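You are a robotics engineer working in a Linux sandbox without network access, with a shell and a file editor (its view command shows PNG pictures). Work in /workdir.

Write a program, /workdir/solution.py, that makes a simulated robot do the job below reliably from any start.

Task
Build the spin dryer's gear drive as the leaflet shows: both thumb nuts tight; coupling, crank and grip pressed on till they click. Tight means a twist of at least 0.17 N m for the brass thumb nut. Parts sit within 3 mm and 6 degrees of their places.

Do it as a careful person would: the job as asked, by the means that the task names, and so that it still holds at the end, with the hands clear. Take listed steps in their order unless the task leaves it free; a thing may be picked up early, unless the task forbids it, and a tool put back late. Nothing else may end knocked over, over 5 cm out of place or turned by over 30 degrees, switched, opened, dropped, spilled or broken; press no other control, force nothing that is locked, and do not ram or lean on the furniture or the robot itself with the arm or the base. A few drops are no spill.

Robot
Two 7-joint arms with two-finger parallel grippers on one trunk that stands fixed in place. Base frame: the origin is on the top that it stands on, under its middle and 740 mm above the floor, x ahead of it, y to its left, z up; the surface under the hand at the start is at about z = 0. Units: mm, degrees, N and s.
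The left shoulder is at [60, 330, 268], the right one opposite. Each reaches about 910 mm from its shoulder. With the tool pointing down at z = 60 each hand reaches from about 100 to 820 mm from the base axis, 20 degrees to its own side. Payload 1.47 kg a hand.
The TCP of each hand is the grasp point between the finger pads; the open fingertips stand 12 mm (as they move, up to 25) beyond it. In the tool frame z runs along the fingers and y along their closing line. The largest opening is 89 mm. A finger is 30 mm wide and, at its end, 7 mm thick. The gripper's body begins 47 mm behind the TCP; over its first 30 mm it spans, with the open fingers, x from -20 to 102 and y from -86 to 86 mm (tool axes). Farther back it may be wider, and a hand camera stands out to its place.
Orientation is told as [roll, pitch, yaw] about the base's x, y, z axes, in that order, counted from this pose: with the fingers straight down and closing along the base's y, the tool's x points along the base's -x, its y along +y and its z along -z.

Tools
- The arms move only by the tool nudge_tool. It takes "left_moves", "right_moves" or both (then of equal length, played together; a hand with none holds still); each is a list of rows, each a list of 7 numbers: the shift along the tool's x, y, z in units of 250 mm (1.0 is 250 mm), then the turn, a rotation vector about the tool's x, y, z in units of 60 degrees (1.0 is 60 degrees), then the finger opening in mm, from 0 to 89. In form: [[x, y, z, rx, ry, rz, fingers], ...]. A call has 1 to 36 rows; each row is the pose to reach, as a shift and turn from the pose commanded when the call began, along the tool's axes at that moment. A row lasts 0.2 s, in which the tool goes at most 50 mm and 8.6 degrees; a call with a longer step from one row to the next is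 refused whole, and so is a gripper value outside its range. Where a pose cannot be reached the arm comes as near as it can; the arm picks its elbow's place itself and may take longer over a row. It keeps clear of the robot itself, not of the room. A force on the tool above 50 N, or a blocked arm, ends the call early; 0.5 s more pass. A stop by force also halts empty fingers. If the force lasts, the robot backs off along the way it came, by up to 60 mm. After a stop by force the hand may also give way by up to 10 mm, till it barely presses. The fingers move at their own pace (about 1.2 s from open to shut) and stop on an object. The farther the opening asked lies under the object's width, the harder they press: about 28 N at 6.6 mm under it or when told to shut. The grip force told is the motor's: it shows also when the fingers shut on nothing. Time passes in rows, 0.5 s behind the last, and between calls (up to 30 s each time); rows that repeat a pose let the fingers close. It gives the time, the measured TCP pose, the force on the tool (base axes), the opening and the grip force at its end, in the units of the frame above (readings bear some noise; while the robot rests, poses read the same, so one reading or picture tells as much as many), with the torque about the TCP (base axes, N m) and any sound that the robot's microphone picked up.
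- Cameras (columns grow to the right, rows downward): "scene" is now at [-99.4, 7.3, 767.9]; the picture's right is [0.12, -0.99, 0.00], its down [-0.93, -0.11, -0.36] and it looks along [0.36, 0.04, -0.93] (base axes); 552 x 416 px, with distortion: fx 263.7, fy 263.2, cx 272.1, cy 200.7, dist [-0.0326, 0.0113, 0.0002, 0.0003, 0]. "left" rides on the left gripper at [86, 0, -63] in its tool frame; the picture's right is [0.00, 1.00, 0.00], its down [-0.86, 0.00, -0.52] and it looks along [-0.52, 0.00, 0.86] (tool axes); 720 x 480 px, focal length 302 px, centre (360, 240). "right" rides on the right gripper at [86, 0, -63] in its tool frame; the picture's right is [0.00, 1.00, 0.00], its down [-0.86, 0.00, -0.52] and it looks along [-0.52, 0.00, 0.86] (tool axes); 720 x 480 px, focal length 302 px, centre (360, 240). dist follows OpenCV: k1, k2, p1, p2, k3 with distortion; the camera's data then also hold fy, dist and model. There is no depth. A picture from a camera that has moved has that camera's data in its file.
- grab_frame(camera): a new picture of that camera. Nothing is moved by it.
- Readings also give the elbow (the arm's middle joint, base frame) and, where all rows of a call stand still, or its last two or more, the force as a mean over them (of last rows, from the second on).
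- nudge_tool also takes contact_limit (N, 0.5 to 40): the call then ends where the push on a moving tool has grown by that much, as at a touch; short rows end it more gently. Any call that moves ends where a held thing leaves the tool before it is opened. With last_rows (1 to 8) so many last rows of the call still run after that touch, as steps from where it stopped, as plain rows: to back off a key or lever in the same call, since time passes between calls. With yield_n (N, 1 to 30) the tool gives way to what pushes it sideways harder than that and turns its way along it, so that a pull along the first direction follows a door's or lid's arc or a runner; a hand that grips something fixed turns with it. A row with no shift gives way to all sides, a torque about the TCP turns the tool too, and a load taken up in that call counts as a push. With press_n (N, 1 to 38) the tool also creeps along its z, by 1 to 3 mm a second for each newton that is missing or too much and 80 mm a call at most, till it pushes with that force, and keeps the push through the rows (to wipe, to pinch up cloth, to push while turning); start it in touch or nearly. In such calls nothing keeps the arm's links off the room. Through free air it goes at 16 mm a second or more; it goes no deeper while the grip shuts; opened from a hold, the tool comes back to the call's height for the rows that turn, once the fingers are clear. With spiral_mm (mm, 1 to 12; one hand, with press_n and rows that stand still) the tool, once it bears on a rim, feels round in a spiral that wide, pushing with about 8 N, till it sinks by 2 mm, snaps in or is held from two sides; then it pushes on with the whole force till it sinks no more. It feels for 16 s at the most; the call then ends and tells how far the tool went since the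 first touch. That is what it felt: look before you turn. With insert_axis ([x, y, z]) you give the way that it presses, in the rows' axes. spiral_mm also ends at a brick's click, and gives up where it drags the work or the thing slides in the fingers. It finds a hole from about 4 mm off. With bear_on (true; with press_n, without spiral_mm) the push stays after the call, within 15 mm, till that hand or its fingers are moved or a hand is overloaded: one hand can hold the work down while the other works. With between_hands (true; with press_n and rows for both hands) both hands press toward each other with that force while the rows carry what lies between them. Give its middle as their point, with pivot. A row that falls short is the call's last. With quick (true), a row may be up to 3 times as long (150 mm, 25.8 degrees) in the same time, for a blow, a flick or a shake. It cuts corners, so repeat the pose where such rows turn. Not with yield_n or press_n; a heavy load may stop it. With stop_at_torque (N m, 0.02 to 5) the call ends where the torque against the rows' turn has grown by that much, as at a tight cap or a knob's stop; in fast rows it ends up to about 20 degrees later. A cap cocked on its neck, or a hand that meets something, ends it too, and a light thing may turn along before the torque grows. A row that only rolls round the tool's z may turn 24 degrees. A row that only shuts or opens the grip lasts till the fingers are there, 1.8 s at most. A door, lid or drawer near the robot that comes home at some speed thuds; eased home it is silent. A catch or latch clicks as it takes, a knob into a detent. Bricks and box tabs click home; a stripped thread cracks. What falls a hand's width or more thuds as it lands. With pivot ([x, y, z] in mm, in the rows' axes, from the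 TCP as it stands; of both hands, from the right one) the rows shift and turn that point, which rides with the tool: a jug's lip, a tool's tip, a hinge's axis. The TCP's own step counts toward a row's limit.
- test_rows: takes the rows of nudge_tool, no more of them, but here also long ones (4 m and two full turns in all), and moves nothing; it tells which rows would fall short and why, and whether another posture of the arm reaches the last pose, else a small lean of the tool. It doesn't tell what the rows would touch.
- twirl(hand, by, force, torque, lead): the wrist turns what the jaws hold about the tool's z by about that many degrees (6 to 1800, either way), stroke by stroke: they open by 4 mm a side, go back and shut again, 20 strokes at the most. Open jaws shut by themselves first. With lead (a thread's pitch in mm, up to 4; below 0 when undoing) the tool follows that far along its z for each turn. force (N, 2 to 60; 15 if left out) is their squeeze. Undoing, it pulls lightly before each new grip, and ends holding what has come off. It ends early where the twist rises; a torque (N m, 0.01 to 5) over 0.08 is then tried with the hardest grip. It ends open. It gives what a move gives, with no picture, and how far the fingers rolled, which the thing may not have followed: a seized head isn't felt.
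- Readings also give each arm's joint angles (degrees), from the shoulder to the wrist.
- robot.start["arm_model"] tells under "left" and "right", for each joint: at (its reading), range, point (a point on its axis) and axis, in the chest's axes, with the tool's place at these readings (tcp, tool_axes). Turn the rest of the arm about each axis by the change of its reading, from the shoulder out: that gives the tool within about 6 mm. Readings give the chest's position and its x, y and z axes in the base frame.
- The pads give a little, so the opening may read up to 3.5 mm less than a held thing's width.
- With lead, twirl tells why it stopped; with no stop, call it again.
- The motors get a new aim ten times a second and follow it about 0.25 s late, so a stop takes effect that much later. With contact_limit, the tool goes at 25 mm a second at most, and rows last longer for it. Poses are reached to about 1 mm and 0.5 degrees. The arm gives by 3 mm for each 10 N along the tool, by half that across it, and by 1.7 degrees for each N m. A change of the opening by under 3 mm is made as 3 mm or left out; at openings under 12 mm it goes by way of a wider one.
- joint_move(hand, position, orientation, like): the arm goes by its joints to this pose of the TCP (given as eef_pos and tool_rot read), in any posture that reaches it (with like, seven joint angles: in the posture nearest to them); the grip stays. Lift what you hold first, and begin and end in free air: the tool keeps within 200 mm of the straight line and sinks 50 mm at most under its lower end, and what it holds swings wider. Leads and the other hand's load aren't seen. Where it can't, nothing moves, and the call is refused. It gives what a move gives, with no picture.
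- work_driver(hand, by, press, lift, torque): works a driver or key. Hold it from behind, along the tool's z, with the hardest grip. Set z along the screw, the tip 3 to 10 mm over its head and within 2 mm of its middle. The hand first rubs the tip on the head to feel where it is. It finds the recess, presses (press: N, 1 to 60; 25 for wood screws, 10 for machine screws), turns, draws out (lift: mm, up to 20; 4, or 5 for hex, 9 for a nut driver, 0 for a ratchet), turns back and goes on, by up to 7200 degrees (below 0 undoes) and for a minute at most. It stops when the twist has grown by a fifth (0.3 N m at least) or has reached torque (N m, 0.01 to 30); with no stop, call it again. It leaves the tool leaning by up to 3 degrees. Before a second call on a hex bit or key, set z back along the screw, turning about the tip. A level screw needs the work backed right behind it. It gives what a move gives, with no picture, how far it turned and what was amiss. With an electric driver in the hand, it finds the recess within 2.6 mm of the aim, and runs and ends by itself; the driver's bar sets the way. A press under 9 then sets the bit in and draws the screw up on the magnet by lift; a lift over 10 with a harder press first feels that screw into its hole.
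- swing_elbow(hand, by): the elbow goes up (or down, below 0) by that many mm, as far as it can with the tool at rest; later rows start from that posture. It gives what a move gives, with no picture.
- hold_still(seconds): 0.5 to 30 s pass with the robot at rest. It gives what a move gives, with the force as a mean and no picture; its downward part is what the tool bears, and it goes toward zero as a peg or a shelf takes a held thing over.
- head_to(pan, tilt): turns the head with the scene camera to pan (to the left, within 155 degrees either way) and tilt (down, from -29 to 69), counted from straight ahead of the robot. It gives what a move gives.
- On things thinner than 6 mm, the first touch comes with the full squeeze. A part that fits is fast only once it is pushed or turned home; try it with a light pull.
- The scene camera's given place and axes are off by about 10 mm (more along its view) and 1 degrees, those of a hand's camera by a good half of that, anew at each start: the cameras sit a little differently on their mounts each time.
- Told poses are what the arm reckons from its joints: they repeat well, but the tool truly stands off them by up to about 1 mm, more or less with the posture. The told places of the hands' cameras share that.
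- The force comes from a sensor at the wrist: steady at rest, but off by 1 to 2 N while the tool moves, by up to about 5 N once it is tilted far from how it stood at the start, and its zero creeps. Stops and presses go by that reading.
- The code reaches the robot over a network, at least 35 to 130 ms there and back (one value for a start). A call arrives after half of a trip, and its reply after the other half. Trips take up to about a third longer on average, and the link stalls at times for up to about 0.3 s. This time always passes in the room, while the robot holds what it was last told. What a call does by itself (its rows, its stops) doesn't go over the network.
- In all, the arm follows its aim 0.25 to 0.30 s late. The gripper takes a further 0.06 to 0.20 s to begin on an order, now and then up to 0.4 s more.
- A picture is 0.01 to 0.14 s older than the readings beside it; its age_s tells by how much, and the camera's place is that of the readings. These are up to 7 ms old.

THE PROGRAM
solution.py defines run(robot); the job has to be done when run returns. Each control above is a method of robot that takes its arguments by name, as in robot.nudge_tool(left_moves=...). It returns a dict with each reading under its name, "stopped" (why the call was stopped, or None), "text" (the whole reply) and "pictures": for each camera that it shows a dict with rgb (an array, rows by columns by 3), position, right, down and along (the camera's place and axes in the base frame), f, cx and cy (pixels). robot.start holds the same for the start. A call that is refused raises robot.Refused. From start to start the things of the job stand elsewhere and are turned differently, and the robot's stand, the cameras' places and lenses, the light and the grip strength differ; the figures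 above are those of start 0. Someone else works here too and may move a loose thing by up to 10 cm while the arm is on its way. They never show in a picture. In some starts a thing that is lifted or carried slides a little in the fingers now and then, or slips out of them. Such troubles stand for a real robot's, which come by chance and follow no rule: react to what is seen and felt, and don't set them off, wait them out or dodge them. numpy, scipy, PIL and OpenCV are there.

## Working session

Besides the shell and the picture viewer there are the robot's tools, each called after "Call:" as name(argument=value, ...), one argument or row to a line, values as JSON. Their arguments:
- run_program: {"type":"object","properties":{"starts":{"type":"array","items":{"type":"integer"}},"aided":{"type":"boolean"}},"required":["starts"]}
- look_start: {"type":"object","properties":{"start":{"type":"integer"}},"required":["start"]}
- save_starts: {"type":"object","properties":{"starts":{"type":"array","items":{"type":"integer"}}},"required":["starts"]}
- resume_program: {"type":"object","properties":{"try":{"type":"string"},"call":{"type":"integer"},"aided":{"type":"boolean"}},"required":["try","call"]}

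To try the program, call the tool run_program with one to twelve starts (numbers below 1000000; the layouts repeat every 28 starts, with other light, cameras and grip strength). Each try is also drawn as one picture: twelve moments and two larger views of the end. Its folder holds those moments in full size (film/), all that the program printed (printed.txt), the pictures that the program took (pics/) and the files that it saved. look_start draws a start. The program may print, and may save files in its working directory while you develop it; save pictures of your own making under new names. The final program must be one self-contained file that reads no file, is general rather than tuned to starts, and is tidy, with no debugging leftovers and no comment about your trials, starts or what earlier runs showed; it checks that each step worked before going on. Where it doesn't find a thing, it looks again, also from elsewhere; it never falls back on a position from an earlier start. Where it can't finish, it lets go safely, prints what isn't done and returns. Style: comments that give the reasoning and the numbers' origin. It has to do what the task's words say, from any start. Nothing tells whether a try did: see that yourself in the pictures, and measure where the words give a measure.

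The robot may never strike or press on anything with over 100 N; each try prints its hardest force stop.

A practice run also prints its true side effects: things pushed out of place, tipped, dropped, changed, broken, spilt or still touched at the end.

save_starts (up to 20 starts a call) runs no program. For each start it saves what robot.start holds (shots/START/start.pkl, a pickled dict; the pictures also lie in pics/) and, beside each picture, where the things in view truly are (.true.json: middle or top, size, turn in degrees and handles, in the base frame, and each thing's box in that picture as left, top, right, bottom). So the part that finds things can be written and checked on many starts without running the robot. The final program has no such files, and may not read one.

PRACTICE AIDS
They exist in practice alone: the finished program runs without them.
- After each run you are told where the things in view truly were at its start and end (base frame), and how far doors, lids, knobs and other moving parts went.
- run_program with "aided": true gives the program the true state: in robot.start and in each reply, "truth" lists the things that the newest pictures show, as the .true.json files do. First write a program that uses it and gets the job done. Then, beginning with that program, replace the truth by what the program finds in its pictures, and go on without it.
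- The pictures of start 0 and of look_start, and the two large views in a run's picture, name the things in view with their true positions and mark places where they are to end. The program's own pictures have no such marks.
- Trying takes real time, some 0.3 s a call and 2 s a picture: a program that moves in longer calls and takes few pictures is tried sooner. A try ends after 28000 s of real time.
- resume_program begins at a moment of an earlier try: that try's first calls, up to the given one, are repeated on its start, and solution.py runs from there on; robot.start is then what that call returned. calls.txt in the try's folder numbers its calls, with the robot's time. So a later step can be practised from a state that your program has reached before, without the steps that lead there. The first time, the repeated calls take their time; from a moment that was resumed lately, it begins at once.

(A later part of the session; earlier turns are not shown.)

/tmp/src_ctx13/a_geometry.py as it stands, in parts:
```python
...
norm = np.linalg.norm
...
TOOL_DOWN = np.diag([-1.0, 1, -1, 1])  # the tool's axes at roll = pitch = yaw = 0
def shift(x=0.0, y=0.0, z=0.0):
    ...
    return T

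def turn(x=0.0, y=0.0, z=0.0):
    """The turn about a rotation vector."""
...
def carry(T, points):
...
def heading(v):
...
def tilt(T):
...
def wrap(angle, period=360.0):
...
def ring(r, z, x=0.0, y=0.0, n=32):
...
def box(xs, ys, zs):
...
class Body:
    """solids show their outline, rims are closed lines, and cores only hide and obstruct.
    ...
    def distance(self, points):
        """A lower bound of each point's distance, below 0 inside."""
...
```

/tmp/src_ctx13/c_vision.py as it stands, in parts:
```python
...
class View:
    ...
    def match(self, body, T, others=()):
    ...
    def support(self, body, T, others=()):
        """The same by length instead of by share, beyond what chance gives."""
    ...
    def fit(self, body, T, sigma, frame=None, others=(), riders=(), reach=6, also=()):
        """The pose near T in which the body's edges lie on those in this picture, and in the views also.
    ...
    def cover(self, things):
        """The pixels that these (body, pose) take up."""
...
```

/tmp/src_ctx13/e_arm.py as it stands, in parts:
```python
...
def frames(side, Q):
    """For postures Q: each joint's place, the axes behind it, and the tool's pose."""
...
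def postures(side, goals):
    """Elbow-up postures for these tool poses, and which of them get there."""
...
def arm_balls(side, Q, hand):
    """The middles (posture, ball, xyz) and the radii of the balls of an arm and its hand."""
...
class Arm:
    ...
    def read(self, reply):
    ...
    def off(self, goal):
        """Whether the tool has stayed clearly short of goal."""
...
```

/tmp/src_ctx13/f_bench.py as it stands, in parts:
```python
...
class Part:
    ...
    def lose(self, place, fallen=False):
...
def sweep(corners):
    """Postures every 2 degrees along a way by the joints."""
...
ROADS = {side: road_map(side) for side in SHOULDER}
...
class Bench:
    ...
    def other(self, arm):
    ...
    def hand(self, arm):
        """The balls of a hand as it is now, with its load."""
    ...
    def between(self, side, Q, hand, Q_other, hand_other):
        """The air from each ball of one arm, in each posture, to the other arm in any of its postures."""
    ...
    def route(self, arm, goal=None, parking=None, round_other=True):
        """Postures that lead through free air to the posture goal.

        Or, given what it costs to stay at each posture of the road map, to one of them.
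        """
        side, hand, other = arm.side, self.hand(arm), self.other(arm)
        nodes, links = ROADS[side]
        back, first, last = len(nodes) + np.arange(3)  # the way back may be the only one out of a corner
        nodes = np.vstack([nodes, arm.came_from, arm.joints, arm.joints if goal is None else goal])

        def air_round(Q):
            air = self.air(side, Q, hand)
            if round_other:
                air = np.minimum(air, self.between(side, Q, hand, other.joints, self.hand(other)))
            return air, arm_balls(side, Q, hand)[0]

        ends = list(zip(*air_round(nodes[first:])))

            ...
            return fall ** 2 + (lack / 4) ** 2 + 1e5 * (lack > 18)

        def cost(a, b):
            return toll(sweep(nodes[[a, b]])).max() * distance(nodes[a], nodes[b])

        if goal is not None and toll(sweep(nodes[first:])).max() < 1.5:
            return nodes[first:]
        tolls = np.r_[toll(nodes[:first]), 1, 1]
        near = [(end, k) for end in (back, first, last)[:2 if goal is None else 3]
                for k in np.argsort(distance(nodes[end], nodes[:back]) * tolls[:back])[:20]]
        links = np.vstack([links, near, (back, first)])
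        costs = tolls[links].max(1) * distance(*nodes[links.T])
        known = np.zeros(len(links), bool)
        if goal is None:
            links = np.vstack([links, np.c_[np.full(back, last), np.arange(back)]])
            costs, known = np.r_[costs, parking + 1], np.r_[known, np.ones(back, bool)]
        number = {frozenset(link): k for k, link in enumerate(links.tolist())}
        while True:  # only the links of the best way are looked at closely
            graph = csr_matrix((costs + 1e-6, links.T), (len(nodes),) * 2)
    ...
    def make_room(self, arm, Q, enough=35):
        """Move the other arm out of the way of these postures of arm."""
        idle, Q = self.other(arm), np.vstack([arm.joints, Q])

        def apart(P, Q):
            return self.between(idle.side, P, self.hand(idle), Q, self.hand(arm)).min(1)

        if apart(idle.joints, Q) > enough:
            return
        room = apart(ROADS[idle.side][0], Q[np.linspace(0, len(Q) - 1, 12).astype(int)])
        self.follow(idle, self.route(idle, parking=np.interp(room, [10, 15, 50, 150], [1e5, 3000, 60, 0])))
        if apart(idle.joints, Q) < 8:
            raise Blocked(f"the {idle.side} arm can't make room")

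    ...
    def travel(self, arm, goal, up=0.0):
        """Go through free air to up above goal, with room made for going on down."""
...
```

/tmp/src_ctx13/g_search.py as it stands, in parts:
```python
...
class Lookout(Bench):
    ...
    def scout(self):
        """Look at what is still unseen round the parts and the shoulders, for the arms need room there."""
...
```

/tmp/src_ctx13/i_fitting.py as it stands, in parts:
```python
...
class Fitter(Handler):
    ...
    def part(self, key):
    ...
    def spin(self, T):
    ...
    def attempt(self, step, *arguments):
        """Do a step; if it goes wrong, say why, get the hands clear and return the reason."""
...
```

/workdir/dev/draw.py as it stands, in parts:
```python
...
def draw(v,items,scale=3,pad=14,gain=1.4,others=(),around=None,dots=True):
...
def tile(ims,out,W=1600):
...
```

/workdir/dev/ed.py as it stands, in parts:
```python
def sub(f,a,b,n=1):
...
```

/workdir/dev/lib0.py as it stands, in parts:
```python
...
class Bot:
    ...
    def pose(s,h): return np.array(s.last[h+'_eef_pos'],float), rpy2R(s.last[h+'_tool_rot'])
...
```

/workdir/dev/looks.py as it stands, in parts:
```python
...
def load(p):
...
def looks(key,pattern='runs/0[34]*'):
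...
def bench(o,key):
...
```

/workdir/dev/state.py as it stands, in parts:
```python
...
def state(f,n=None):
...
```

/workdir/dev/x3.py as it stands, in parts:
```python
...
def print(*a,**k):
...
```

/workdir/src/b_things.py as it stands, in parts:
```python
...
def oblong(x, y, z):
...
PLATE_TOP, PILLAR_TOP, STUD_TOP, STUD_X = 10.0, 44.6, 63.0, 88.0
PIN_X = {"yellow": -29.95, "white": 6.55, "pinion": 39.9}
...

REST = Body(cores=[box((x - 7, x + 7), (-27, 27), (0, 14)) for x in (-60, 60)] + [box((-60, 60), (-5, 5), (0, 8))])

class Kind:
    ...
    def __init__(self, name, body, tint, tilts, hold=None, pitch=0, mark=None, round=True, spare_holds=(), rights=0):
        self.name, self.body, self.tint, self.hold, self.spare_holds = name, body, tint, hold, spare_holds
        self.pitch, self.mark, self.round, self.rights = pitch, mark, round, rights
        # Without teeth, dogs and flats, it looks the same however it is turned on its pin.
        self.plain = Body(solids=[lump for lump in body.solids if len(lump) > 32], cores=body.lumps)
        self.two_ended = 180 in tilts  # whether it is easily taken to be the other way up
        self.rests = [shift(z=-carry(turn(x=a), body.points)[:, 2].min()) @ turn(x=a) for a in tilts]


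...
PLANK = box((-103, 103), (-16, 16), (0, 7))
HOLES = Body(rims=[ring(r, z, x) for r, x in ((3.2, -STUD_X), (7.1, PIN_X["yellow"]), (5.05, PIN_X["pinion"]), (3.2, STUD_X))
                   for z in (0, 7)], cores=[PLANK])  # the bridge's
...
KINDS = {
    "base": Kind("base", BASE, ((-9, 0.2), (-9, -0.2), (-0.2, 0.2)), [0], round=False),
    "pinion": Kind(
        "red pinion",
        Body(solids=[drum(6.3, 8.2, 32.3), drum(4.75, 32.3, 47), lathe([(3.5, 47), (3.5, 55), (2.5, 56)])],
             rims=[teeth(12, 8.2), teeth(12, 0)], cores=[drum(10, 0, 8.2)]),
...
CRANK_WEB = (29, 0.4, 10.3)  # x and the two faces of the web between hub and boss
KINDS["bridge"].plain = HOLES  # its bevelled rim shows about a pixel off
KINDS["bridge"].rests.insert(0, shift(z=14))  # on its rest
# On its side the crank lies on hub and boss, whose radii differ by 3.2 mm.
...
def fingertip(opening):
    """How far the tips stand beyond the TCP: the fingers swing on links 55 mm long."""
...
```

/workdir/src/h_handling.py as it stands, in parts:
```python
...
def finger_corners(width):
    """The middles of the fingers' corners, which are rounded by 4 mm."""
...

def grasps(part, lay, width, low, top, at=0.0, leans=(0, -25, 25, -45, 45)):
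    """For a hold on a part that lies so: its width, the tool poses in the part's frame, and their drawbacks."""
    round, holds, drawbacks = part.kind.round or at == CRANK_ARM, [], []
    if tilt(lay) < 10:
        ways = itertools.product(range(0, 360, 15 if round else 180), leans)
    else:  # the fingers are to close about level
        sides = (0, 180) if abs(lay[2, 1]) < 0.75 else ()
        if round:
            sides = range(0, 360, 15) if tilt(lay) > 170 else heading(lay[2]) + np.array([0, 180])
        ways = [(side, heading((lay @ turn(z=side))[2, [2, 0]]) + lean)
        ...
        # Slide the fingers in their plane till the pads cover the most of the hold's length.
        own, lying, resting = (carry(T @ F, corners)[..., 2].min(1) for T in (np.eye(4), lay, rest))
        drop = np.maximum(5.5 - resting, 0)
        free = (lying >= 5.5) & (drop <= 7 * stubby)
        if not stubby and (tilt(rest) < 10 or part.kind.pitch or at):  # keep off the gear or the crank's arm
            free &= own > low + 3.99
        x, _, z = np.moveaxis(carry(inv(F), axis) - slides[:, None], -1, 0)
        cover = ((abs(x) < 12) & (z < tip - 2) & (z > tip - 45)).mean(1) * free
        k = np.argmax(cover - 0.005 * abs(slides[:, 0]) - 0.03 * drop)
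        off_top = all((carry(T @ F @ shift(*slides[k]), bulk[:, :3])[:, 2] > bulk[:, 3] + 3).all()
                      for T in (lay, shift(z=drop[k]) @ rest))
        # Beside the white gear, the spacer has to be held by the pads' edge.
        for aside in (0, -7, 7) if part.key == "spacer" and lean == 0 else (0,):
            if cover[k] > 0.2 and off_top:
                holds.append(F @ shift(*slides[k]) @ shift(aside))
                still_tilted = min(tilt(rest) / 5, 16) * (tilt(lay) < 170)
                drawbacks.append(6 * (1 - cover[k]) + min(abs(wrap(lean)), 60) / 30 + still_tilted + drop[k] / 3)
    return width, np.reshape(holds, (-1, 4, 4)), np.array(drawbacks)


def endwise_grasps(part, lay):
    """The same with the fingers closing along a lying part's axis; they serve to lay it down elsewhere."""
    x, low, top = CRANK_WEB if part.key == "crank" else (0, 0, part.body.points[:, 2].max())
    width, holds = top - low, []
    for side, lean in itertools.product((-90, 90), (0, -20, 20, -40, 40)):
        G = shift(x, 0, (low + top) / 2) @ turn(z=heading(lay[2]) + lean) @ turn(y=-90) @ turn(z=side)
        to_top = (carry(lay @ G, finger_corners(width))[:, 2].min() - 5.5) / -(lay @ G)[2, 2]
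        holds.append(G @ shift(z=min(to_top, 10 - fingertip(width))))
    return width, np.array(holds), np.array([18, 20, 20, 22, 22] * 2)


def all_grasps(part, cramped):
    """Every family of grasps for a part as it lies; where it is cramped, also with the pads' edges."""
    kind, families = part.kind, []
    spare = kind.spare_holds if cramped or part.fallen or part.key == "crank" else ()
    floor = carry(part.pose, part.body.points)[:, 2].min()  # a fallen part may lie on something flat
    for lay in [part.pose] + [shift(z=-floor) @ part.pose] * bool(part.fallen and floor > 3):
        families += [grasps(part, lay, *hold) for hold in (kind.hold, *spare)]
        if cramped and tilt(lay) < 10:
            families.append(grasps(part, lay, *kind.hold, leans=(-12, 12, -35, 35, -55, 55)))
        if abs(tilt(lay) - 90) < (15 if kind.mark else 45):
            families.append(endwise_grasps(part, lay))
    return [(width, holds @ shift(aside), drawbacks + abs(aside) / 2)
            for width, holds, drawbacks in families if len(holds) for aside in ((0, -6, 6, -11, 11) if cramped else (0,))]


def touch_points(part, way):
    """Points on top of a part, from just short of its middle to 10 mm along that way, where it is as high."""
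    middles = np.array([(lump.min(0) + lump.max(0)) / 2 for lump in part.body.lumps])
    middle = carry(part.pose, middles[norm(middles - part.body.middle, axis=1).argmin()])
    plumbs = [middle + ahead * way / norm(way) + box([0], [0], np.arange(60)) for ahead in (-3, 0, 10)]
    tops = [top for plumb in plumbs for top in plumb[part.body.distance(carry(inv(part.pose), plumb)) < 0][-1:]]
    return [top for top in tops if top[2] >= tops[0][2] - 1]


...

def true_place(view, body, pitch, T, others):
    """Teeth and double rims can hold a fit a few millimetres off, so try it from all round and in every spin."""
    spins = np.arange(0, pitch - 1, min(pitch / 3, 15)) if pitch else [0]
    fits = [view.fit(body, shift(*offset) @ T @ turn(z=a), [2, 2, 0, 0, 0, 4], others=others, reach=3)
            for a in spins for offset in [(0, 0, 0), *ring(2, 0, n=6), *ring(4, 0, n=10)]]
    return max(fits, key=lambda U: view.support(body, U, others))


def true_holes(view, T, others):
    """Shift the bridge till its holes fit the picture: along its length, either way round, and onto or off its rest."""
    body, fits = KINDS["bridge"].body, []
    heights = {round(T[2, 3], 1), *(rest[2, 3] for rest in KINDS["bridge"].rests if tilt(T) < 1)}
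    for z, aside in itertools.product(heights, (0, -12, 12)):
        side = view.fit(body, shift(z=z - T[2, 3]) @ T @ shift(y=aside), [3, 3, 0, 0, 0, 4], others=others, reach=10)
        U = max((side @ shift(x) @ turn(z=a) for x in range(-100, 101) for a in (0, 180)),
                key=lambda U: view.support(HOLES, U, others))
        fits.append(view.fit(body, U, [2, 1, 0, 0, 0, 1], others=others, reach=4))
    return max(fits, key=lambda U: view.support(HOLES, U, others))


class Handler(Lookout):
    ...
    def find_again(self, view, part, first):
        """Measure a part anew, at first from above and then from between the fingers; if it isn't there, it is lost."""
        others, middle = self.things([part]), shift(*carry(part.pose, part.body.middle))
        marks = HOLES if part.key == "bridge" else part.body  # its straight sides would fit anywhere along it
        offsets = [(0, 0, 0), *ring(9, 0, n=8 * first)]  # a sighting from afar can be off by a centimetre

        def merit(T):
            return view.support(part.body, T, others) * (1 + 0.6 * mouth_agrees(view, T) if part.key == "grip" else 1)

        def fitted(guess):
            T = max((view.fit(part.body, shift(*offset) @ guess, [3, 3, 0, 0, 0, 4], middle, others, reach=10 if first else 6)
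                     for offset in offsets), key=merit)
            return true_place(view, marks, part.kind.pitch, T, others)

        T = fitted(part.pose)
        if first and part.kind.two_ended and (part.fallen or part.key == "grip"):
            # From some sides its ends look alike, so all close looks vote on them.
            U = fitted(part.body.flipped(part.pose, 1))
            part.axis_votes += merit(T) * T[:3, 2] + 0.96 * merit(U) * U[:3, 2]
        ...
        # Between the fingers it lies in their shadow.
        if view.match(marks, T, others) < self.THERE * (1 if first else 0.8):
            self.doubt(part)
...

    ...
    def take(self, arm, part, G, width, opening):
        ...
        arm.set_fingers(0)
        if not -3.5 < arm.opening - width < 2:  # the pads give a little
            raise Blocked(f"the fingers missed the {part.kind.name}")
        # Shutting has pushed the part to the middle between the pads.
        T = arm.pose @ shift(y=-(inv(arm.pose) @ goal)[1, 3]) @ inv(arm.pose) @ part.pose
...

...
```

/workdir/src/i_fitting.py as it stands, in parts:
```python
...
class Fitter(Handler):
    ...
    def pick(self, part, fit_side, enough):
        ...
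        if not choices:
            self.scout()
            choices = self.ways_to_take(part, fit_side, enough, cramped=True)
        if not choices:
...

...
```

View /workdir/dev/v.png

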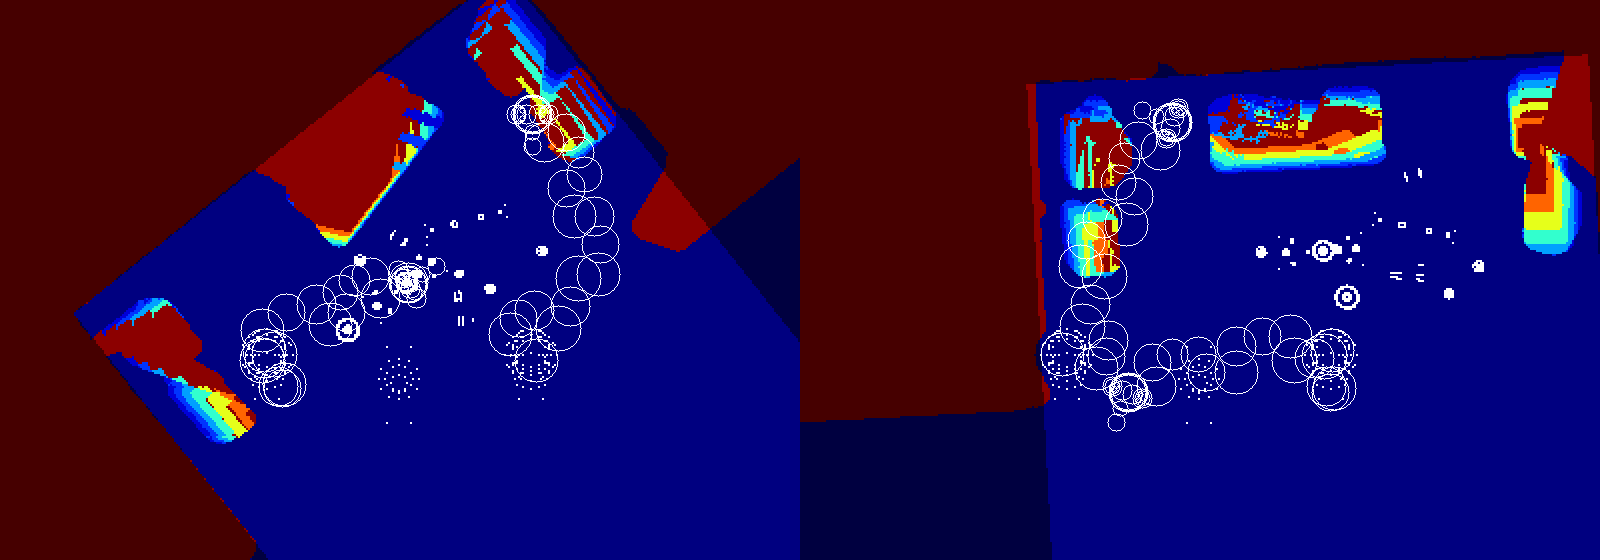

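```bash
cd /workdir && export OMP_NUM_THREADS=1; sed -n 1,125p src/e_arm.py; cat > /tmp/t.py <<'EOF'
exec(open('/workdir/dev/state.py').read())
b=pickle.load(open('/tmp/044_start190.pkl','rb')); a=b.arms['right']; hand=b.hand(a); nodes=ROADS['right'][0]
A0=b.air('right',a.joints,hand)[0]; M0=arm_balls('right',a.joints,hand)[0][0]
def lack(Q):
    air=b.air('right',Q,hand); m=arm_balls('right',Q,hand)[0]; l=(np.minimum(A0-2+.1*norm(m-M0,axis=2),25)-air); return l.max(1),l.argmax(1)
l=lack(nodes)[0].clip(0); tolls=1+(l/4)**2+1e5*(l>18)
for k in np.argsort(distance(a.joints,nodes)*tolls)[:60]:
    L,w=lack(sweep([a.joints,nodes[k]])); print(int(L.max()),w[L.argmax()],end='; ')
print()
b=pickle.load(open('/tmp/044_start189.pkl','rb')); a=b.arms['right']; l=b.arms['left']; print(a.came_from,l.came_from)
a.came_from=np.array([93,-7,3,93,0,94,-30.]); l.came_from=np.array([24,24,0,54,0,103,90.])
q=postures('right',[shift(361,-462,110)@TOOL_DOWN])[0][0]
for ro in (False,True):
    try: r=b.route(a,q,round_other=ro); print(r.round()); print('apart',b.between('left',l.joints,b.hand(l),sweep(r),b.hand(a)).min())
    except Trouble as e: print(ro,e)
print(b.between('left',l.joints,b.hand(l),a.joints,b.hand(a)).min())
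EOF
python /tmp/t.py
```

```text
# ---------------------------------------------------------------------------------------------
# The arms: kinematics, and balls that stand for their bulk
# ---------------------------------------------------------------------------------------------

SHOULDER = {"left": np.array([60.0, 330, 268]), "right": np.array([60.0, -330, 268])}
SENSE = {"left": -1, "right": 1}  # the left arm counts joints 1, 3, 5 and 7 the other way round
# From each joint to the next with all readings at 0, and the joints' ranges (from arm_model).
LINKS = np.array([(0, 0, 0), (0, 0, 0), (52.5, 0, 293), (-77.5, 0, 342.5), (0, 0, 0), (-76, 0, 97),
                  (0, 0, 149.8)])
LOWEST = np.array([-175, -116, -175, -3, -175, -95, -175.0]) + 4
HIGHEST = np.array([175, 118, 175, 181, 175, 178, 175.0]) - 4
# (joint, x, y, z, radius) in the frame behind that joint, from the right arm's outline in the
# scene camera; the left arm is its mirror image. The last three balls are the wrist.
ARM_BALLS = np.array([(1, 0, -15, 0, 55), (1, 0, 78, 0, 55), (1, 0, 88, 65, 48), (1, 0, 75, 130, 52),
                      (1, 0, 0, 140, 58), (2, 15, 0, 215, 52), (3, 0, 0, 0, 58), (3, 0, -65, 0, 55),
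                      (3, -38, -78, 65, 48), (3, -77.5, -62, 130, 52), (3, -77.5, 0, 140, 55),
                      (4, 0, -10, -130, 48), (4, 0, -62, -115, 45), (4, 0, -72, -55, 42),
                      (4, 0, -62, 0, 48), (5, 0, 0, 0, 52), (5, -76, 0, 0, 52), (5, -76, 0, 60, 45)])
UPPER_ARM, WRIST = slice(0, 5), slice(len(ARM_BALLS) - 3, None)  # the latter with the hand
COLUMNS = {side: Body(cores=[np.vstack([drum(46, 0, 85, x + dx, y, 16) for dx in (-40, 17)] + [ring(48, 115, x, y, 16)]),
                             drum(51, 100, 200, x, y, 12), lathe([(51, 150), (65, 220), (65, 310), (40, 325)], x, y, 12)])
           for side, (x, y, _) in SHOULDER.items()}
# Their flanges, and the plugs at their backs.
FEET = [Body(cores=[drum(65, 0, 10, x, y, 16), box((x - 110, x), (y - 28, y + 28), (15, 60))]) for x, y, _ in SHOULDER.values()]
# The scene camera's post: foot, ball head, clamp plate and the rod that leans back.
POST = Body(cores=[drum(50, 0, 38, n=12), drum(34, 38, 92, n=12), box((-112, 78), (-30, 30), (90, 112)),
                   np.vstack([ring(18, 106, -10, n=8), ring(18, 800, -150, n=8)])])
STAND = [(body, np.eye(4)) for body in (POST, *COLUMNS.values(), *FEET)]


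def frames(side, Q):
    """For postures Q: each joint's place, the axes behind it, and the tool's pose."""
    Q = np.radians(np.atleast_2d(Q))
    place, axes = np.tile(SHOULDER[side], (len(Q), 1)), np.tile(np.eye(3), (len(Q), 1, 1))
    places, all_axes = [], []
    for j in range(7):
        about = np.array([0, 1, 0] if j % 2 else [0, 0, SENSE[side]])
        axes = axes @ Rotation.from_rotvec(Q[:, j, None] * about).as_matrix()
        places.append(place)
        all_axes.append(axes)
        place = place + axes @ LINKS[j]
    tool = np.tile(np.eye(4), (len(Q), 1, 1))
    tool[:, :3, :3], tool[:, :3, 3] = axes * [-1, -1, 1], place
    return np.stack(places, 1), np.stack(all_axes, 1), tool


def swing_to(side, points):
    """The first joint's reading with the arm towards these points."""
    return SENSE[side] * heading((points - SHOULDER[side]).T)


def postures(side, goals):
    """Elbow-up postures for these tool poses, and which of them get there."""
    goals = np.reshape(goals, (-1, 4, 4))
    Q = np.tile([0.0, 10, 0, 115, 0, 55, 0], (len(goals), 1))
    Q[:, 0] = swing_to(side, goals[:, :3, 3] - 200 * goals[:, :3, 2])
    Q[:, 6] = wrap(Q[:, 0] - SENSE[side] * heading(goals[:, :2, 0].T))
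    willing = np.array([1, 1, 0.02, 1, 1, 1, 1])  # joint 3 would swing the elbow sideways
    for _ in range(40):
        places, axes, tool = frames(side, Q)
        miss = np.c_[(goals[:, :3, 3] - tool[:, :3, 3]) / 300,
                     Rotation.from_matrix(goals[:, :3, :3] @ tool[:, :3, :3].swapaxes(1, 2)).as_rotvec()]
        A = np.where(np.arange(7)[:, None] % 2, axes[..., 1], SENSE[side] * axes[..., 2])
        J = np.concatenate([np.cross(A, tool[:, None, :3, 3] - places) / 300, A], 2)
        WJ = J * willing[:, None]
        step = np.degrees(WJ @ np.linalg.solve(J.swapaxes(1, 2) @ WJ + 1e-4 * np.eye(6), miss[..., None]))[..., 0]
        if np.abs(step).max() < 1e-3:
            break
        Q = np.clip(Q + step / np.maximum(1, np.abs(step).max(1, keepdims=True) / 15), LOWEST, HIGHEST)
    return Q, np.abs(miss).max(1) < 1e-3


def hand_balls(opening):
    """(x, y, z, radius) in the tool frame: fingertips, ribs, knuckles, body and camera."""
    half, tip = opening / 2, fingertip(opening)
    balls = [(x, s * (half + y), tip - back, r) for s in (1, -1) for xs, y, back, r in (
        ((-12, -4, 4, 12), 3.5, 4, 4), ((-12, 0, 12), 3.5, 13, 4), ((-8, 8), 6, 20, 8),
        ((-8, 8), 6, 34, 9), ((0,), 16, 56, 20)) for x in xs]
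    balls += [(0, s * y, -72, 25) for s in (1, -1) for y in (15, max(half + 17, 40))]
    return np.array(balls + [(45, 0, -72, 22), (82, 0, -70, 23), (0, 0, -110, 48), (0, 0, -150, 45)], float)


def arm_balls(side, Q, hand):
    """The middles (posture, ball, xyz) and the radii of the balls of an arm and its hand."""
    places, axes, tool = frames(side, Q)
    j = ARM_BALLS[:, 0].astype(int)
    arm = places[:, j] + np.einsum("nbij,bj->nbi", axes[:, j], ARM_BALLS[:, 1:4] * [1, SENSE[side], 1])
    hand_at = tool[:, None, :3, 3] + np.einsum("nij,bj->nbi", tool[:, :3, :3], hand[:, :3])
    return np.concatenate([arm, hand_at], 1), np.r_[ARM_BALLS[:, 4], hand[:, 3]]


class Trouble(Exception):
    """A step did not work."""


class Blocked(Trouble):
    """A hand did not get to where it was sent, or found no hold there."""


class Arm:
    """One arm's controls, in poses of the base frame."""

    def __init__(self, robot, side):
        self.robot, self.side = robot, side
        self.clicked = False  # whether a click was heard since this was last reset
        self.read(robot.start)
        self.asked = 89.0  # the opening last asked for
        self.load = None  # (part, its pose in the tool frame)
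        self.came_from = self.joints  # the posture in which its last leg through the room began
        self.clear_z = None  # while the hand is down at its work: the height that it came from
        self.told_camera = inv(self.pose) @ told_pose(robot.start["pictures"][side])
        self.camera = self.told_camera  # the camera's true pose in the tool frame, once calibrated
        self.trust = 0.0  # how well the fingers' outline bore that pose out

    def read(self, reply):
        self.pose = shift(*reply[self.side + "_eef_pos"])
        self.pose[:3, :3] = Rotation.from_euler("xyz", reply[self.side + "_tool_rot"], degrees=True).as_matrix()
        self.pose = self.pose @ TOOL_DOWN
        self.joints = np.array(reply[self.side + "_joint angles"], float)
        self.opening = reply[self.side + "_grip_width"]
        self.force = np.array(reply[self.side + "_force"], float)
        self.torque = np.array(reply[self.side + "_wrist_torque"], float)
        self.stopped = reply["stopped"]
        heard = [line for line in reply["text"].splitlines() if line.startswith("heard")]
53 25; 55 29; 48 26; 53 26; 49 29; 51 27; 47 26; 53 26; 31 18; 36 27; 133 16; 35 25; 121 16; 56 29; 60 29; 33 37; 19 37; 53 25; 120 18; 51 25; 132 29; 126 29; 53 29; 166 16; 36 25; 169 16; 59 29; 59 29; 58 29; 37 25; 51 25; 19 37; 24 49; 175 16; 62 29; 62 29; 63 29; 21 39; 54 29; 42 29; 160 16; 21 39; 60 29; 60 29; 60 29; 50 29; 59 29; 34 43; 36 37; 160 16; 43 29; 149 16; 63 29; 56 29; 40 29; 138 16; 20 43; 60 29; 30 29; 126 16; 
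[-86.9 -15.1  -1.6 121.9  -0.4  73.1  91.6] [  46.2   -2.3   10.2   96.     0.4   86.2 -123.8]
[[ 94.   8.   7.  90.  -1.  82. -59.]
 [-24. -16.  -0. 155.   0.  41. 156.]]
apart -59.71982339429306
[[ 94.   8.   7.  90.  -1.  82. -59.]
 [ 93.  -7.   3.  93.   0.  94. -30.]
 [-12. -26.   0. 145.   0.  61.  90.]
 [-24. -16.  -0. 155.   0.  41. 156.]]
apart 13.690894667525654
13.690894667525654
```

```bash
cd /workdir && sed -n '252,260p;287,293p;304,310p;371,376p' runs/044_start183/log.txt | cut -c1-200; python - <<'EOF'
from PIL import Image
import numpy as np,glob,cv2
exec(open('/workdir/dev/draw.py').read())
fs=sorted(glob.glob('/workdir/runs/044_start183/*bridge_free.png'))[:2]+sorted(glob.glob('/workdir/runs/044_start183/*bridge_seen.png'))[1:2]
ims=[np.array(Image.open(f).convert('RGB')) for f in fs]; print(fs,[i.shape for i in ims])
tile([cv2.resize(i,None,fx=.55,fy=.55,interpolation=cv2.INTER_AREA) for i in ims],'/workdir/dev/v.png')
EOF
```

```text
#192 nudge r19[-0.6 1.5 80.1 0 -0.2 0 48] contact_limit=8 | t389 308.9 -444.5 40.3 / -0.2 -0.3 -93.7 F -0.3 0.9 0.3 Tz 0.0 w 47.7 0.0   
#193 grab_ camera=right 
  seen bridge [ 308.3 -444.7   14. ] y-93.9 t0.0 d [-0.4 -0.3] m0.11 TRUTH d[ 0.3  0.3 -0.5] y-94.0 t0 z[14.0, 21.0]
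#194 nudge r3[-0.3 -0.6 -0.3 -0.2 0.3 0.2 48] contact_limit=8 | t391 308.1 -444.8 41 / 0.4 0.1 -93.7 F 0 0.6 0.5 Tz 0.0 w 47.7 0.0   
#195 nudge r1[0 0 0 0 0 0 0] | t392 308 -444.7 41 / 0.4 0.1 -93.7 F -0.1 0.5 0.5 Tz 0.0 w 32.0 28.7   
#196 grab_ camera=right 
#197 nudge r7[0 0 -12 0 0 0 0] contact_limit=15 | t395 308.3 -444.9 52.7 / 0.4 0.1 -93.7 F 0.1 0.7 -0.9 Tz 0.0 w 32.0 28.0   
#198 nudge r7[0.1 0.2 -68 0 0 0 0] | t397 308.3 -444.7 120.9 / 0.4 0.1 -93.7 F 0.4 0.6 0.3 Tz 0.0 w 0.0 22.7  STOP row 7 (right hand): the held thing left the tool 
!! the silver bridge plate slipped out of the fingers
#218 nudge l18[-16.1 6.2 77.7 0.1 0.1 0 48] contact_limit=8 | t444 259.2 -420.7 33.5 / -9.9 24.6 83.3 F 0.3 0.4 -0.8 Tz -0.01 w 47.7 0.1   
#219 grab_ camera=left 
  seen bridge [ 263.1 -439.9    2.6] y-92.4 t8.7 d [0.2 2.2] m0.39 TRUTH d[-1.4  0.2  1.1] y-93.0 t177 z[1.0, 10.0]
#220 nudge l3[-2 0 -0.3 -0.3 0 -0.2 48] contact_limit=8 | t446 259.7 -419.1 32.9 / -9.3 24.5 83.5 F -0.1 0.6 -0.4 Tz 0.01 w 47.7 0.0   
#221 nudge l1[0 0 0 0 0 0 0] | t448 259.9 -419.1 33.4 / -9.4 24.6 83.5 F -0.7 0.5 1.1 Tz -0.02 w 7.7 27.9   
!! the fingers missed the silver bridge plate
#222 nudge l1[0 0 0 0 0 0 15.7] | t449 259.9 -419 33.2 / -9.4 24.6 83.5 F 0 0.6 -0.7 Tz 0.01 w 16.0 0.0   
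#231 nudge r19[20.8 -4.1 78 1.7 0.5 4 48] contact_limit=8 | t471 267.9 -464.7 32.9 / -9.3 -25.2 87.3 F -0.4 -0.1 0.3 Tz -0.01 w 49.6 0.2   
#232 grab_ camera=right 
  seen bridge [ 275.  -444.3    2.6] y-97.1 t8.7 d [-0.1 -0.3] m0.31 TRUTH d[ 0.5 -2.3  2.1] y-97.0 t180 z[0.0, 7.0]
#233 nudge r3[0 0.1 0 0.4 0.4 0.2 48] contact_limit=8 | t473 267.7 -464.6 32.9 / -9.7 -24.6 87 F -0.1 -0.1 0.5 Tz 0.01 w 49.6 0.0   
#234 nudge r1[0 0 0 0 0 0 0] | t475 267.4 -465.3 34.7 / -9.6 -24.5 86.9 F -2.7 -0.1 6.7 Tz -0.02 w 0.0 21.9   
!! the fingers missed the silver bridge plate
#235 nudge r1[0 0 0 0 0 0 8] | t477 267.2 -465.1 34.8 / -9.6 -24.6 87 F 0.1 0.1 0.2 Tz 0.01 w 8.0 0.0   
#284 nudge l19[-35.7 0.1 71.8 -0.1 0.1 0 39] contact_limit=8 | t590 286.4 -437.3 36.7 / 0.2 55.2 88.8 F -0.2 0.6 -1.3 Tz 0.03 w 38.7 0.0   
#285 grab_ camera=left 
  seen bridge [ 287. -443.    0.] y-91.3 t0.0 d [0.4 0.3] m0.82 TRUTH d[-0.  -0.  -0.5] y-91.0 t180 z[0.0, 7.0]
#286 nudge l3[-0.1 -0.7 0 0.1 -0.2 0 39] contact_limit=8 | t592 287.5 -436.7 37.1 / 0.2 55.2 88.8 F 0.4 0.5 -0.8 Tz -0.02 w 38.7 0.1   
#287 nudge l1[0 0 0 0 0 0 0] | t594 287.5 -436.7 37.1 / 0 54.7 88.6 F 0.4 0.1 -0.9 Tz -0.02 w 0.0 21.6   
!! the fingers missed the silver bridge plate
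['/workdir/runs/044_start183/206_bridge_free.png', '/workdir/runs/044_start183/256_bridge_free.png', '/workdir/runs/044_start183/193_bridge_seen.png'] [(602, 1474, 3), (566, 1552, 3), (1440, 1224, 3)]
```

View /workdir/dev/v.png

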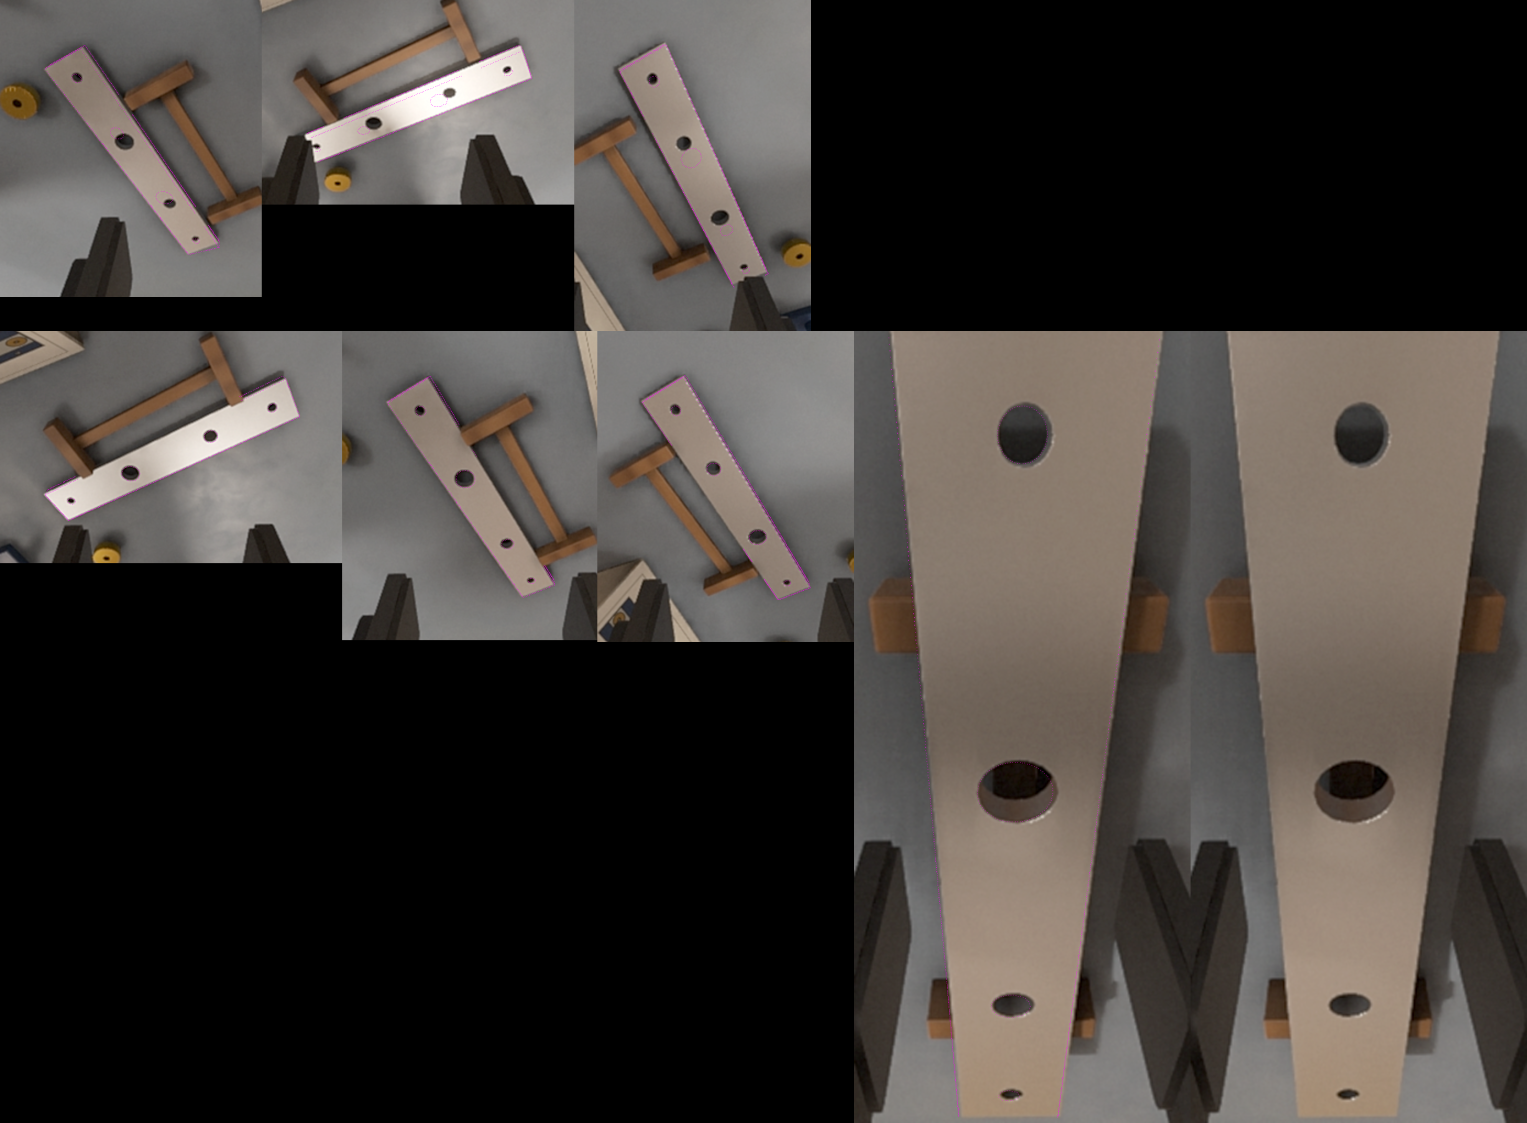

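```bash
cd /workdir && export OMP_NUM_THREADS=1 OPENBLAS_NUM_THREADS=1; sed -n 78,143p src/a_geometry.py; cat > dev/g24.py <<'EOF'
# measure the bridge on recorded looks
exec(open('/workdir/dev/looks.py').read())
L=[o for o in looks('bridge','runs/04[134]*') if norm(o['err'])<2 and o['tilt']==0][int(sys.argv[1])::5]; data=[]
for o in L:
    v,b,q,T=bench(o,'bridge'); data.append([v,T])
def make(p):
    holes=[ring(p['r%d'%i]+p['dr']*(z==0),z,p['x%d'%i]) for i in range(4) for z in (0,7)]
    return Body(solids=[box((-p['L'],p['L']),(-p['W'],p['W']),(0,7))],rims=[oblong(p['L'],p['W'],7),oblong(p['L'],p['W'],0)]+holes),Body(rims=holes,cores=[PLANK])
def score(p,keep=False):
    body,H=make(p); out=[]
    for d in data:
        v,T=d; T=v.fit(body,T,[1,1,.5,.3,.3,.5],reach=3); out.append((v.match(body,T),v.match(H,T)))
        if keep: d[1]=T
    return np.mean(out,0)
p=dict(L=103,W=16,r0=3.2,r1=7.1,r2=5.05,r3=3.2,x0=-88,x1=-29.95,x2=39.9,x3=88,dr=0)
score(p,True); best=score(p,True); print(len(data),best)
for step in (.3,.15,.15,.07):
    for k in p:
        if k in('x0','x3'): continue
        for s in (step,-step):
            q=dict(p); q[k]+=s; sc=score(q)
            if sc.sum()>best.sum(): p,best=q,sc; break
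    best=score(p,True); print({k:round(v,2) for k,v in p.items()},best,flush=True)
print(np.mean([d[1][2,3]%14 if d[1][2,3]%14<7 else d[1][2,3]%14-14 for d in data]))
EOF
python dev/g24.py 0 > /tmp/o1.txt 2>&1 & python dev/g24.py 2 > /tmp/o2.txt 2>&1; wait; cat /tmp/o1.txt /tmp/o2.txt
```

```text
def lathe(profile, x=0.0, y=0.0, n=32):
    return np.vstack([ring(r, z, x, y, n) for r, z in profile])


def drum(r, z0, z1, x=0.0, y=0.0, n=32):
    return lathe([(r, z0), (r, z1)], x, y, n)


def box(xs, ys, zs):
    return np.array(list(itertools.product(xs, ys, zs)), float)


class Body:
    """solids show their outline, rims are closed lines, and cores only hide and obstruct.

    A matt body shows no edges against itself.
    """

    def __init__(self, solids=(), rims=(), cores=(), matt=False):
        self.solids, self.rims, self.matt = list(solids), list(rims), matt
        self.lumps = lumps = self.solids + list(cores)
        planes = [np.unique(ConvexHull(v).equations.round(4), axis=0) for v in lumps]
        self.first = np.cumsum([0] + [len(p) for p in planes[:-1]])
        self.planes = np.vstack(planes).astype(np.float32)
        self.points = np.vstack(lumps + self.rims)
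        self.middle = (self.points.min(0) + self.points.max(0)) / 2
        self.radius = norm(self.points - self.middle, axis=1).max()

    def heights(self, points):
        return self.planes[:, :3] @ points.T.astype(np.float32) + self.planes[:, 3:]

    def distance(self, points):
        """A lower bound of each point's distance, below 0 inside."""
        far = norm(points - self.middle, axis=1) - self.radius
        near = far < 100
        if near.any():
            far[near] = np.maximum.reduceat(self.heights(points[near]), self.first).min(0)
        return far

    def filling(self, count):
        """Points spread through the body."""
        points = RANDOM.uniform(self.points.min(0), self.points.max(0), (30 * count, 3))
        return points[self.distance(points) < 0][:count]

    def flipped(self, T, axis):
        """The pose T, turned by half about one of the body's own axes through its middle."""
        return T @ shift(*self.middle) @ turn(*180 * np.eye(3)[axis]) @ shift(*-self.middle)

    def hides(self, eye, points, swell):
        """Which lines of sight pass through the body, made thicker by swell."""
        at_eye = self.heights(eye[None]) - np.float32(swell)
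        at_end = self.heights(points) - np.float32(swell)
        with np.errstate(divide="ignore", invalid="ignore"):
            t = at_eye / (at_eye - at_end)
        enter = np.maximum.reduceat(np.where(at_eye > 0, np.where(at_end > 0, 2, t), 0), self.first)
        leave = np.minimum.reduceat(np.where(at_end > 0, t, 1), self.first)
        return (enter < leave).any(0)


def gap(body, T, things):
    """About the least distance from a body to any of these (body, pose)."""
    points = carry(T, np.vstack([body.points, body.filling(200)]))
    return min((min(other.distance(carry(inv(U), points)).min(), body.distance(carry(inv(T) @ U, other.points)).min())
                for other, U in things), default=np.inf)

16 [0.9  0.62]
{'L': 102.7, 'W': 16, 'r0': 3.5, 'r1': 7.4, 'r2': 5.35, 'r3': 3.5, 'x0': -88, 'x1': -29.95, 'x2': 39.6, 'x3': 88, 'dr': 0} [0.92 0.8 ]
{'L': 102.85, 'W': 16, 'r0': 3.5, 'r1': 7.4, 'r2': 5.35, 'r3': 3.35, 'x0': -88, 'x1': -30.1, 'x2': 39.75, 'x3': 88, 'dr': -0.15} [0.92 0.82]
{'L': 102.85, 'W': 16, 'r0': 3.5, 'r1': 7.4, 'r2': 5.35, 'r3': 3.35, 'x0': -88, 'x1': -30.1, 'x2': 39.75, 'x3': 88, 'dr': -0.15} [0.92 0.81]
{'L': 102.92, 'W': 16, 'r0': 3.5, 'r1': 7.47, 'r2': 5.35, 'r3': 3.42, 'x0': -88, 'x1': -30.03, 'x2': 39.82, 'x3': 88, 'dr': -0.08} [0.92 0.82]
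0.19950969150615927
16 [0.89 0.62]
{'L': 103, 'W': 16, 'r0': 3.5, 'r1': 7.4, 'r2': 5.35, 'r3': 3.5, 'x0': -88, 'x1': -29.95, 'x2': 39.9, 'x3': 88, 'dr': 0.3} [0.91 0.75]
{'L': 103, 'W': 16.15, 'r0': 3.5, 'r1': 7.4, 'r2': 5.35, 'r3': 3.35, 'x0': -88, 'x1': -29.95, 'x2': 39.9, 'x3': 88, 'dr': 0.45} [0.91 0.77]
{'L': 103.15, 'W': 16.15, 'r0': 3.35, 'r1': 7.4, 'r2': 5.35, 'r3': 3.2, 'x0': -88, 'x1': -29.95, 'x2': 39.9, 'x3': 88, 'dr': 0.45} [0.92 0.78]
{'L': 103.22, 'W': 16.15, 'r0': 3.42, 'r1': 7.4, 'r2': 5.35, 'r3': 3.2, 'x0': -88, 'x1': -29.95, 'x2': 39.97, 'x3': 88, 'dr': 0.38} [0.92 0.78]
-0.4184746194343324
```

```bash
cd /workdir && export OMP_NUM_THREADS=1 OPENBLAS_NUM_THREADS=1; python - <<'EOF'
exec(open('dev/ed.py').read())
f='src/b_things.py'
sub(f,"((3.2, -STUD_X), (7.1, PIN_X[\"yellow\"]), (5.05, PIN_X[\"pinion\"]), (3.2, STUD_X))","((3.4, -STUD_X), (7.4, PIN_X[\"yellow\"]), (5.35, PIN_X[\"pinion\"]), (3.4, STUD_X))")
sub(f,"REST = Body(cores=[box(","REST = Body(solids=[box(")
sub(f,'''        self.two_ended =''','''        self.telling = body  # the edges by which it is known
        self.two_ended =''')
sub(f,'''KINDS["bridge"].plain = HOLES  # its bevelled rim shows about a pixel off
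''','''# The bridge's straight sides would fit anywhere along it, and their bevel shows about a pixel off.
KINDS["bridge"].plain = KINDS["bridge"].telling = HOLES
''')
f='src/e_arm.py'
sub(f,'''def postures(side, goals):
    """Elbow-up postures for these tool poses, and which of them get there."""''','''def postures(side, goals, like=None):
    """Postures for these tool poses, with the elbow up or like a given one, and which of them get there."""''')
sub(f,'''    willing = np.array([1, 1, 0.02''','''    if like is not None:
        Q[:] = like
    willing = np.array([1, 1, 0.02''')
f='src/f_bench.py'
sub(f,'''        back, first, last = len(nodes) + np.arange(3)  # the way back may be the only one out of a corner
        nodes = np.vstack([nodes, arm.came_from, arm.joints, arm.joints if goal is None else goal])
''','''        back, up, first, last = len(nodes) + np.arange(4)  # out of a corner there may be no way but back or up
        raised = postures(side, shift(z=120) @ arm.pose, like=arm.joints)[0]
        nodes = np.vstack([nodes, arm.came_from, raised, arm.joints, arm.joints if goal is None else goal])
''')
sub(f,"for end in (back, first, last)[:2 if goal is None else 3]","for end in (back, up, first, last)[:3 if goal is None else 4]")
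sub(f,"links = np.vstack([links, near, (back, first)])","links = np.vstack([links, near, (back, first), (up, first)])")
sub(f,"        idle, Q = self.other(arm), np.vstack([arm.joints, Q])\n","        idle = self.other(arm)\n")
f='src/i_fitting.py'
sub(f,"            self.scout()\n            choices","            self.attempt(self.scout)\n            choices")
f='src/h_handling.py'
sub(f,'''        marks = HOLES if part.key == "bridge" else part.body  # its straight sides would fit anywhere along it
''','')
sub(f,"true_place(view, marks, part.kind.pitch, T, others)","true_place(view, part.kind, T, others)")
sub(f,"view.match(marks, T, others) < self.THERE","view.match(part.kind.telling, T, others) < self.THERE")
between(f,'def true_place(','def true_holes(','''def true_place(view, kind, T, others):
    """Teeth and double rims can hold a fit a few millimetres off, so try it from all round and in every spin."""
    spins = np.arange(0, kind.pitch - 1, min(kind.pitch / 3, 15)) if kind.pitch else [0]
    fits = [view.fit(kind.telling, shift(*offset) @ T @ turn(z=a), [2, 2, 0, 0, 0, 4], others=others, reach=3)
            for a in spins for offset in [(0, 0, 0), *ring(2, 0, n=6), *ring(4, 0, n=10)]]
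    return max(fits, key=lambda U: view.support(kind.telling, U, others))


''')
sub(f,"leans=(0, -25, 25, -45, 45)):\n    \"\"\"For a hold","leans=(0, -25, 25, -45, 45), asides=(0,)):\n    \"\"\"For a hold")
between(f,"        k = np.argmax(cover - 0.005","    return width, np.reshape(holds",'''        merit = cover - 0.005 * abs(slides[:, 0]) - 0.03 * drop
        # Beside the white gear, the spacer has to be held by the pads' edge.
        for aside in (*asides, -7, 7) if part.key == "spacer" and lean == 0 else asides:
            k = np.argmax(merit - 9 * abs(slides[:, 0] - slides[merit.argmax(), 0] - aside))
            G = F @ shift(*slides[k])
            if cover[k] > 0.2 and all((carry(T @ G, bulk[:, :3])[:, 2] > bulk[:, 3] + 3).all()
                                      for T in (lay, shift(z=drop[k]) @ rest)):
                holds.append(G)
                still_tilted = min(tilt(rest) / 5, 16) * (tilt(lay) < 170)
                drawbacks.append(6 * (1 - cover[k]) + min(abs(wrap(lean)), 60) / 30 + still_tilted + drop[k] / 3 + abs(aside) / 2)
''')
sub(f,"def endwise_grasps(part, lay):","def endwise_grasps(part, lay, asides):")
between(f,"    width, holds = top - low, []","def all_grasps(",'''    width, holds, drawbacks = top - low, [], []
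    for side, lean, aside in itertools.product((-90, 90), (0, -20, 20, -40, 40), asides):
        G = shift(x, 0, (low + top) / 2) @ turn(z=heading(lay[2]) + lean) @ turn(y=-90) @ turn(z=side) @ shift(aside)
        to_top = (carry(lay @ G, finger_corners(width))[:, 2].min() - 5.5) / -(lay @ G)[2, 2]
        holds.append(G @ shift(z=min(to_top, 10 - fingertip(width))))
        drawbacks.append(18 + abs(lean) / 10 + abs(aside) / 2)
    return width, np.array(holds), np.array(drawbacks)


''')
between(f,"    kind, families = part.kind, []","def touch_points(",'''    kind, families, asides = part.kind, [], (0, -6, 6, -11, 11) if cramped else (0,)
    spare = kind.spare_holds if cramped or part.fallen or part.key == "crank" else ()
    floor = carry(part.pose, part.body.points)[:, 2].min()  # a fallen part may lie on something flat
    for lay in [part.pose] + [shift(z=-floor) @ part.pose] * bool(part.fallen and floor > 3):
        families += [grasps(part, lay, *hold, asides=asides) for hold in (kind.hold, *spare)]
        if cramped and tilt(lay) < 10:
            families.append(grasps(part, lay, *kind.hold, leans=(-12, 12, -35, 35, -55, 55), asides=asides))
        if abs(tilt(lay) - 90) < (15 if kind.mark else 45):
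            families.append(endwise_grasps(part, lay, asides))
    return [family for family in families if len(family[1])]


''')
sub(f,'''  # the pads give a little
            raise Blocked''','''  # the pads give a little
            part.lose(part.pose[:3, 3], fallen=True)
            raise Blocked''')
EOF
cat > /tmp/t.py <<'EOF'
exec(open('/workdir/dev/state.py').read())
def fake(b):
    def follow(arm,route):
        print('  ',arm.side,np.round(route).astype(int).tolist()); arm.came_from=route[-2]; arm.joints=route[-1]; arm.pose=frames(arm.side,arm.joints)[2][0]
    b.follow=follow; return b
b=fake(pickle.load(open('/tmp/044_start190.pkl','rb'))); a=b.arms['right']
b.travel(a,shift(264,-152,30)@TOOL_DOWN,80)
b=fake(pickle.load(open('/tmp/044_start189.pkl','rb'))); a=b.arms['right']; l=b.arms['left']
a.came_from=np.array([93,-7,3,93,0,94,-30.]); l.came_from=np.array([24,24,0,54,0,103,90.])
b.travel(a,shift(361,-462,30)@TOOL_DOWN,80)
EOF
python /tmp/t.py
```

```text
   left [[60, -7, 2, 141, 1, 46, 5], [48, -46, 0, 157, 0, 69, 30]]
   right [[-43, 44, 64, 80, -39, 80, -158], [-33, 42, 65, 58, -38, 99, -162], [41, -30, 0, 166, 0, 44, -139]]
   right [[94, 8, 7, 90, -1, 82, -59], [93, -7, 3, 93, 0, 94, -30], [-12, -26, 0, 145, 0, 61, 90], [-24, -16, 0, 155, 0, 41, 156]]
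```

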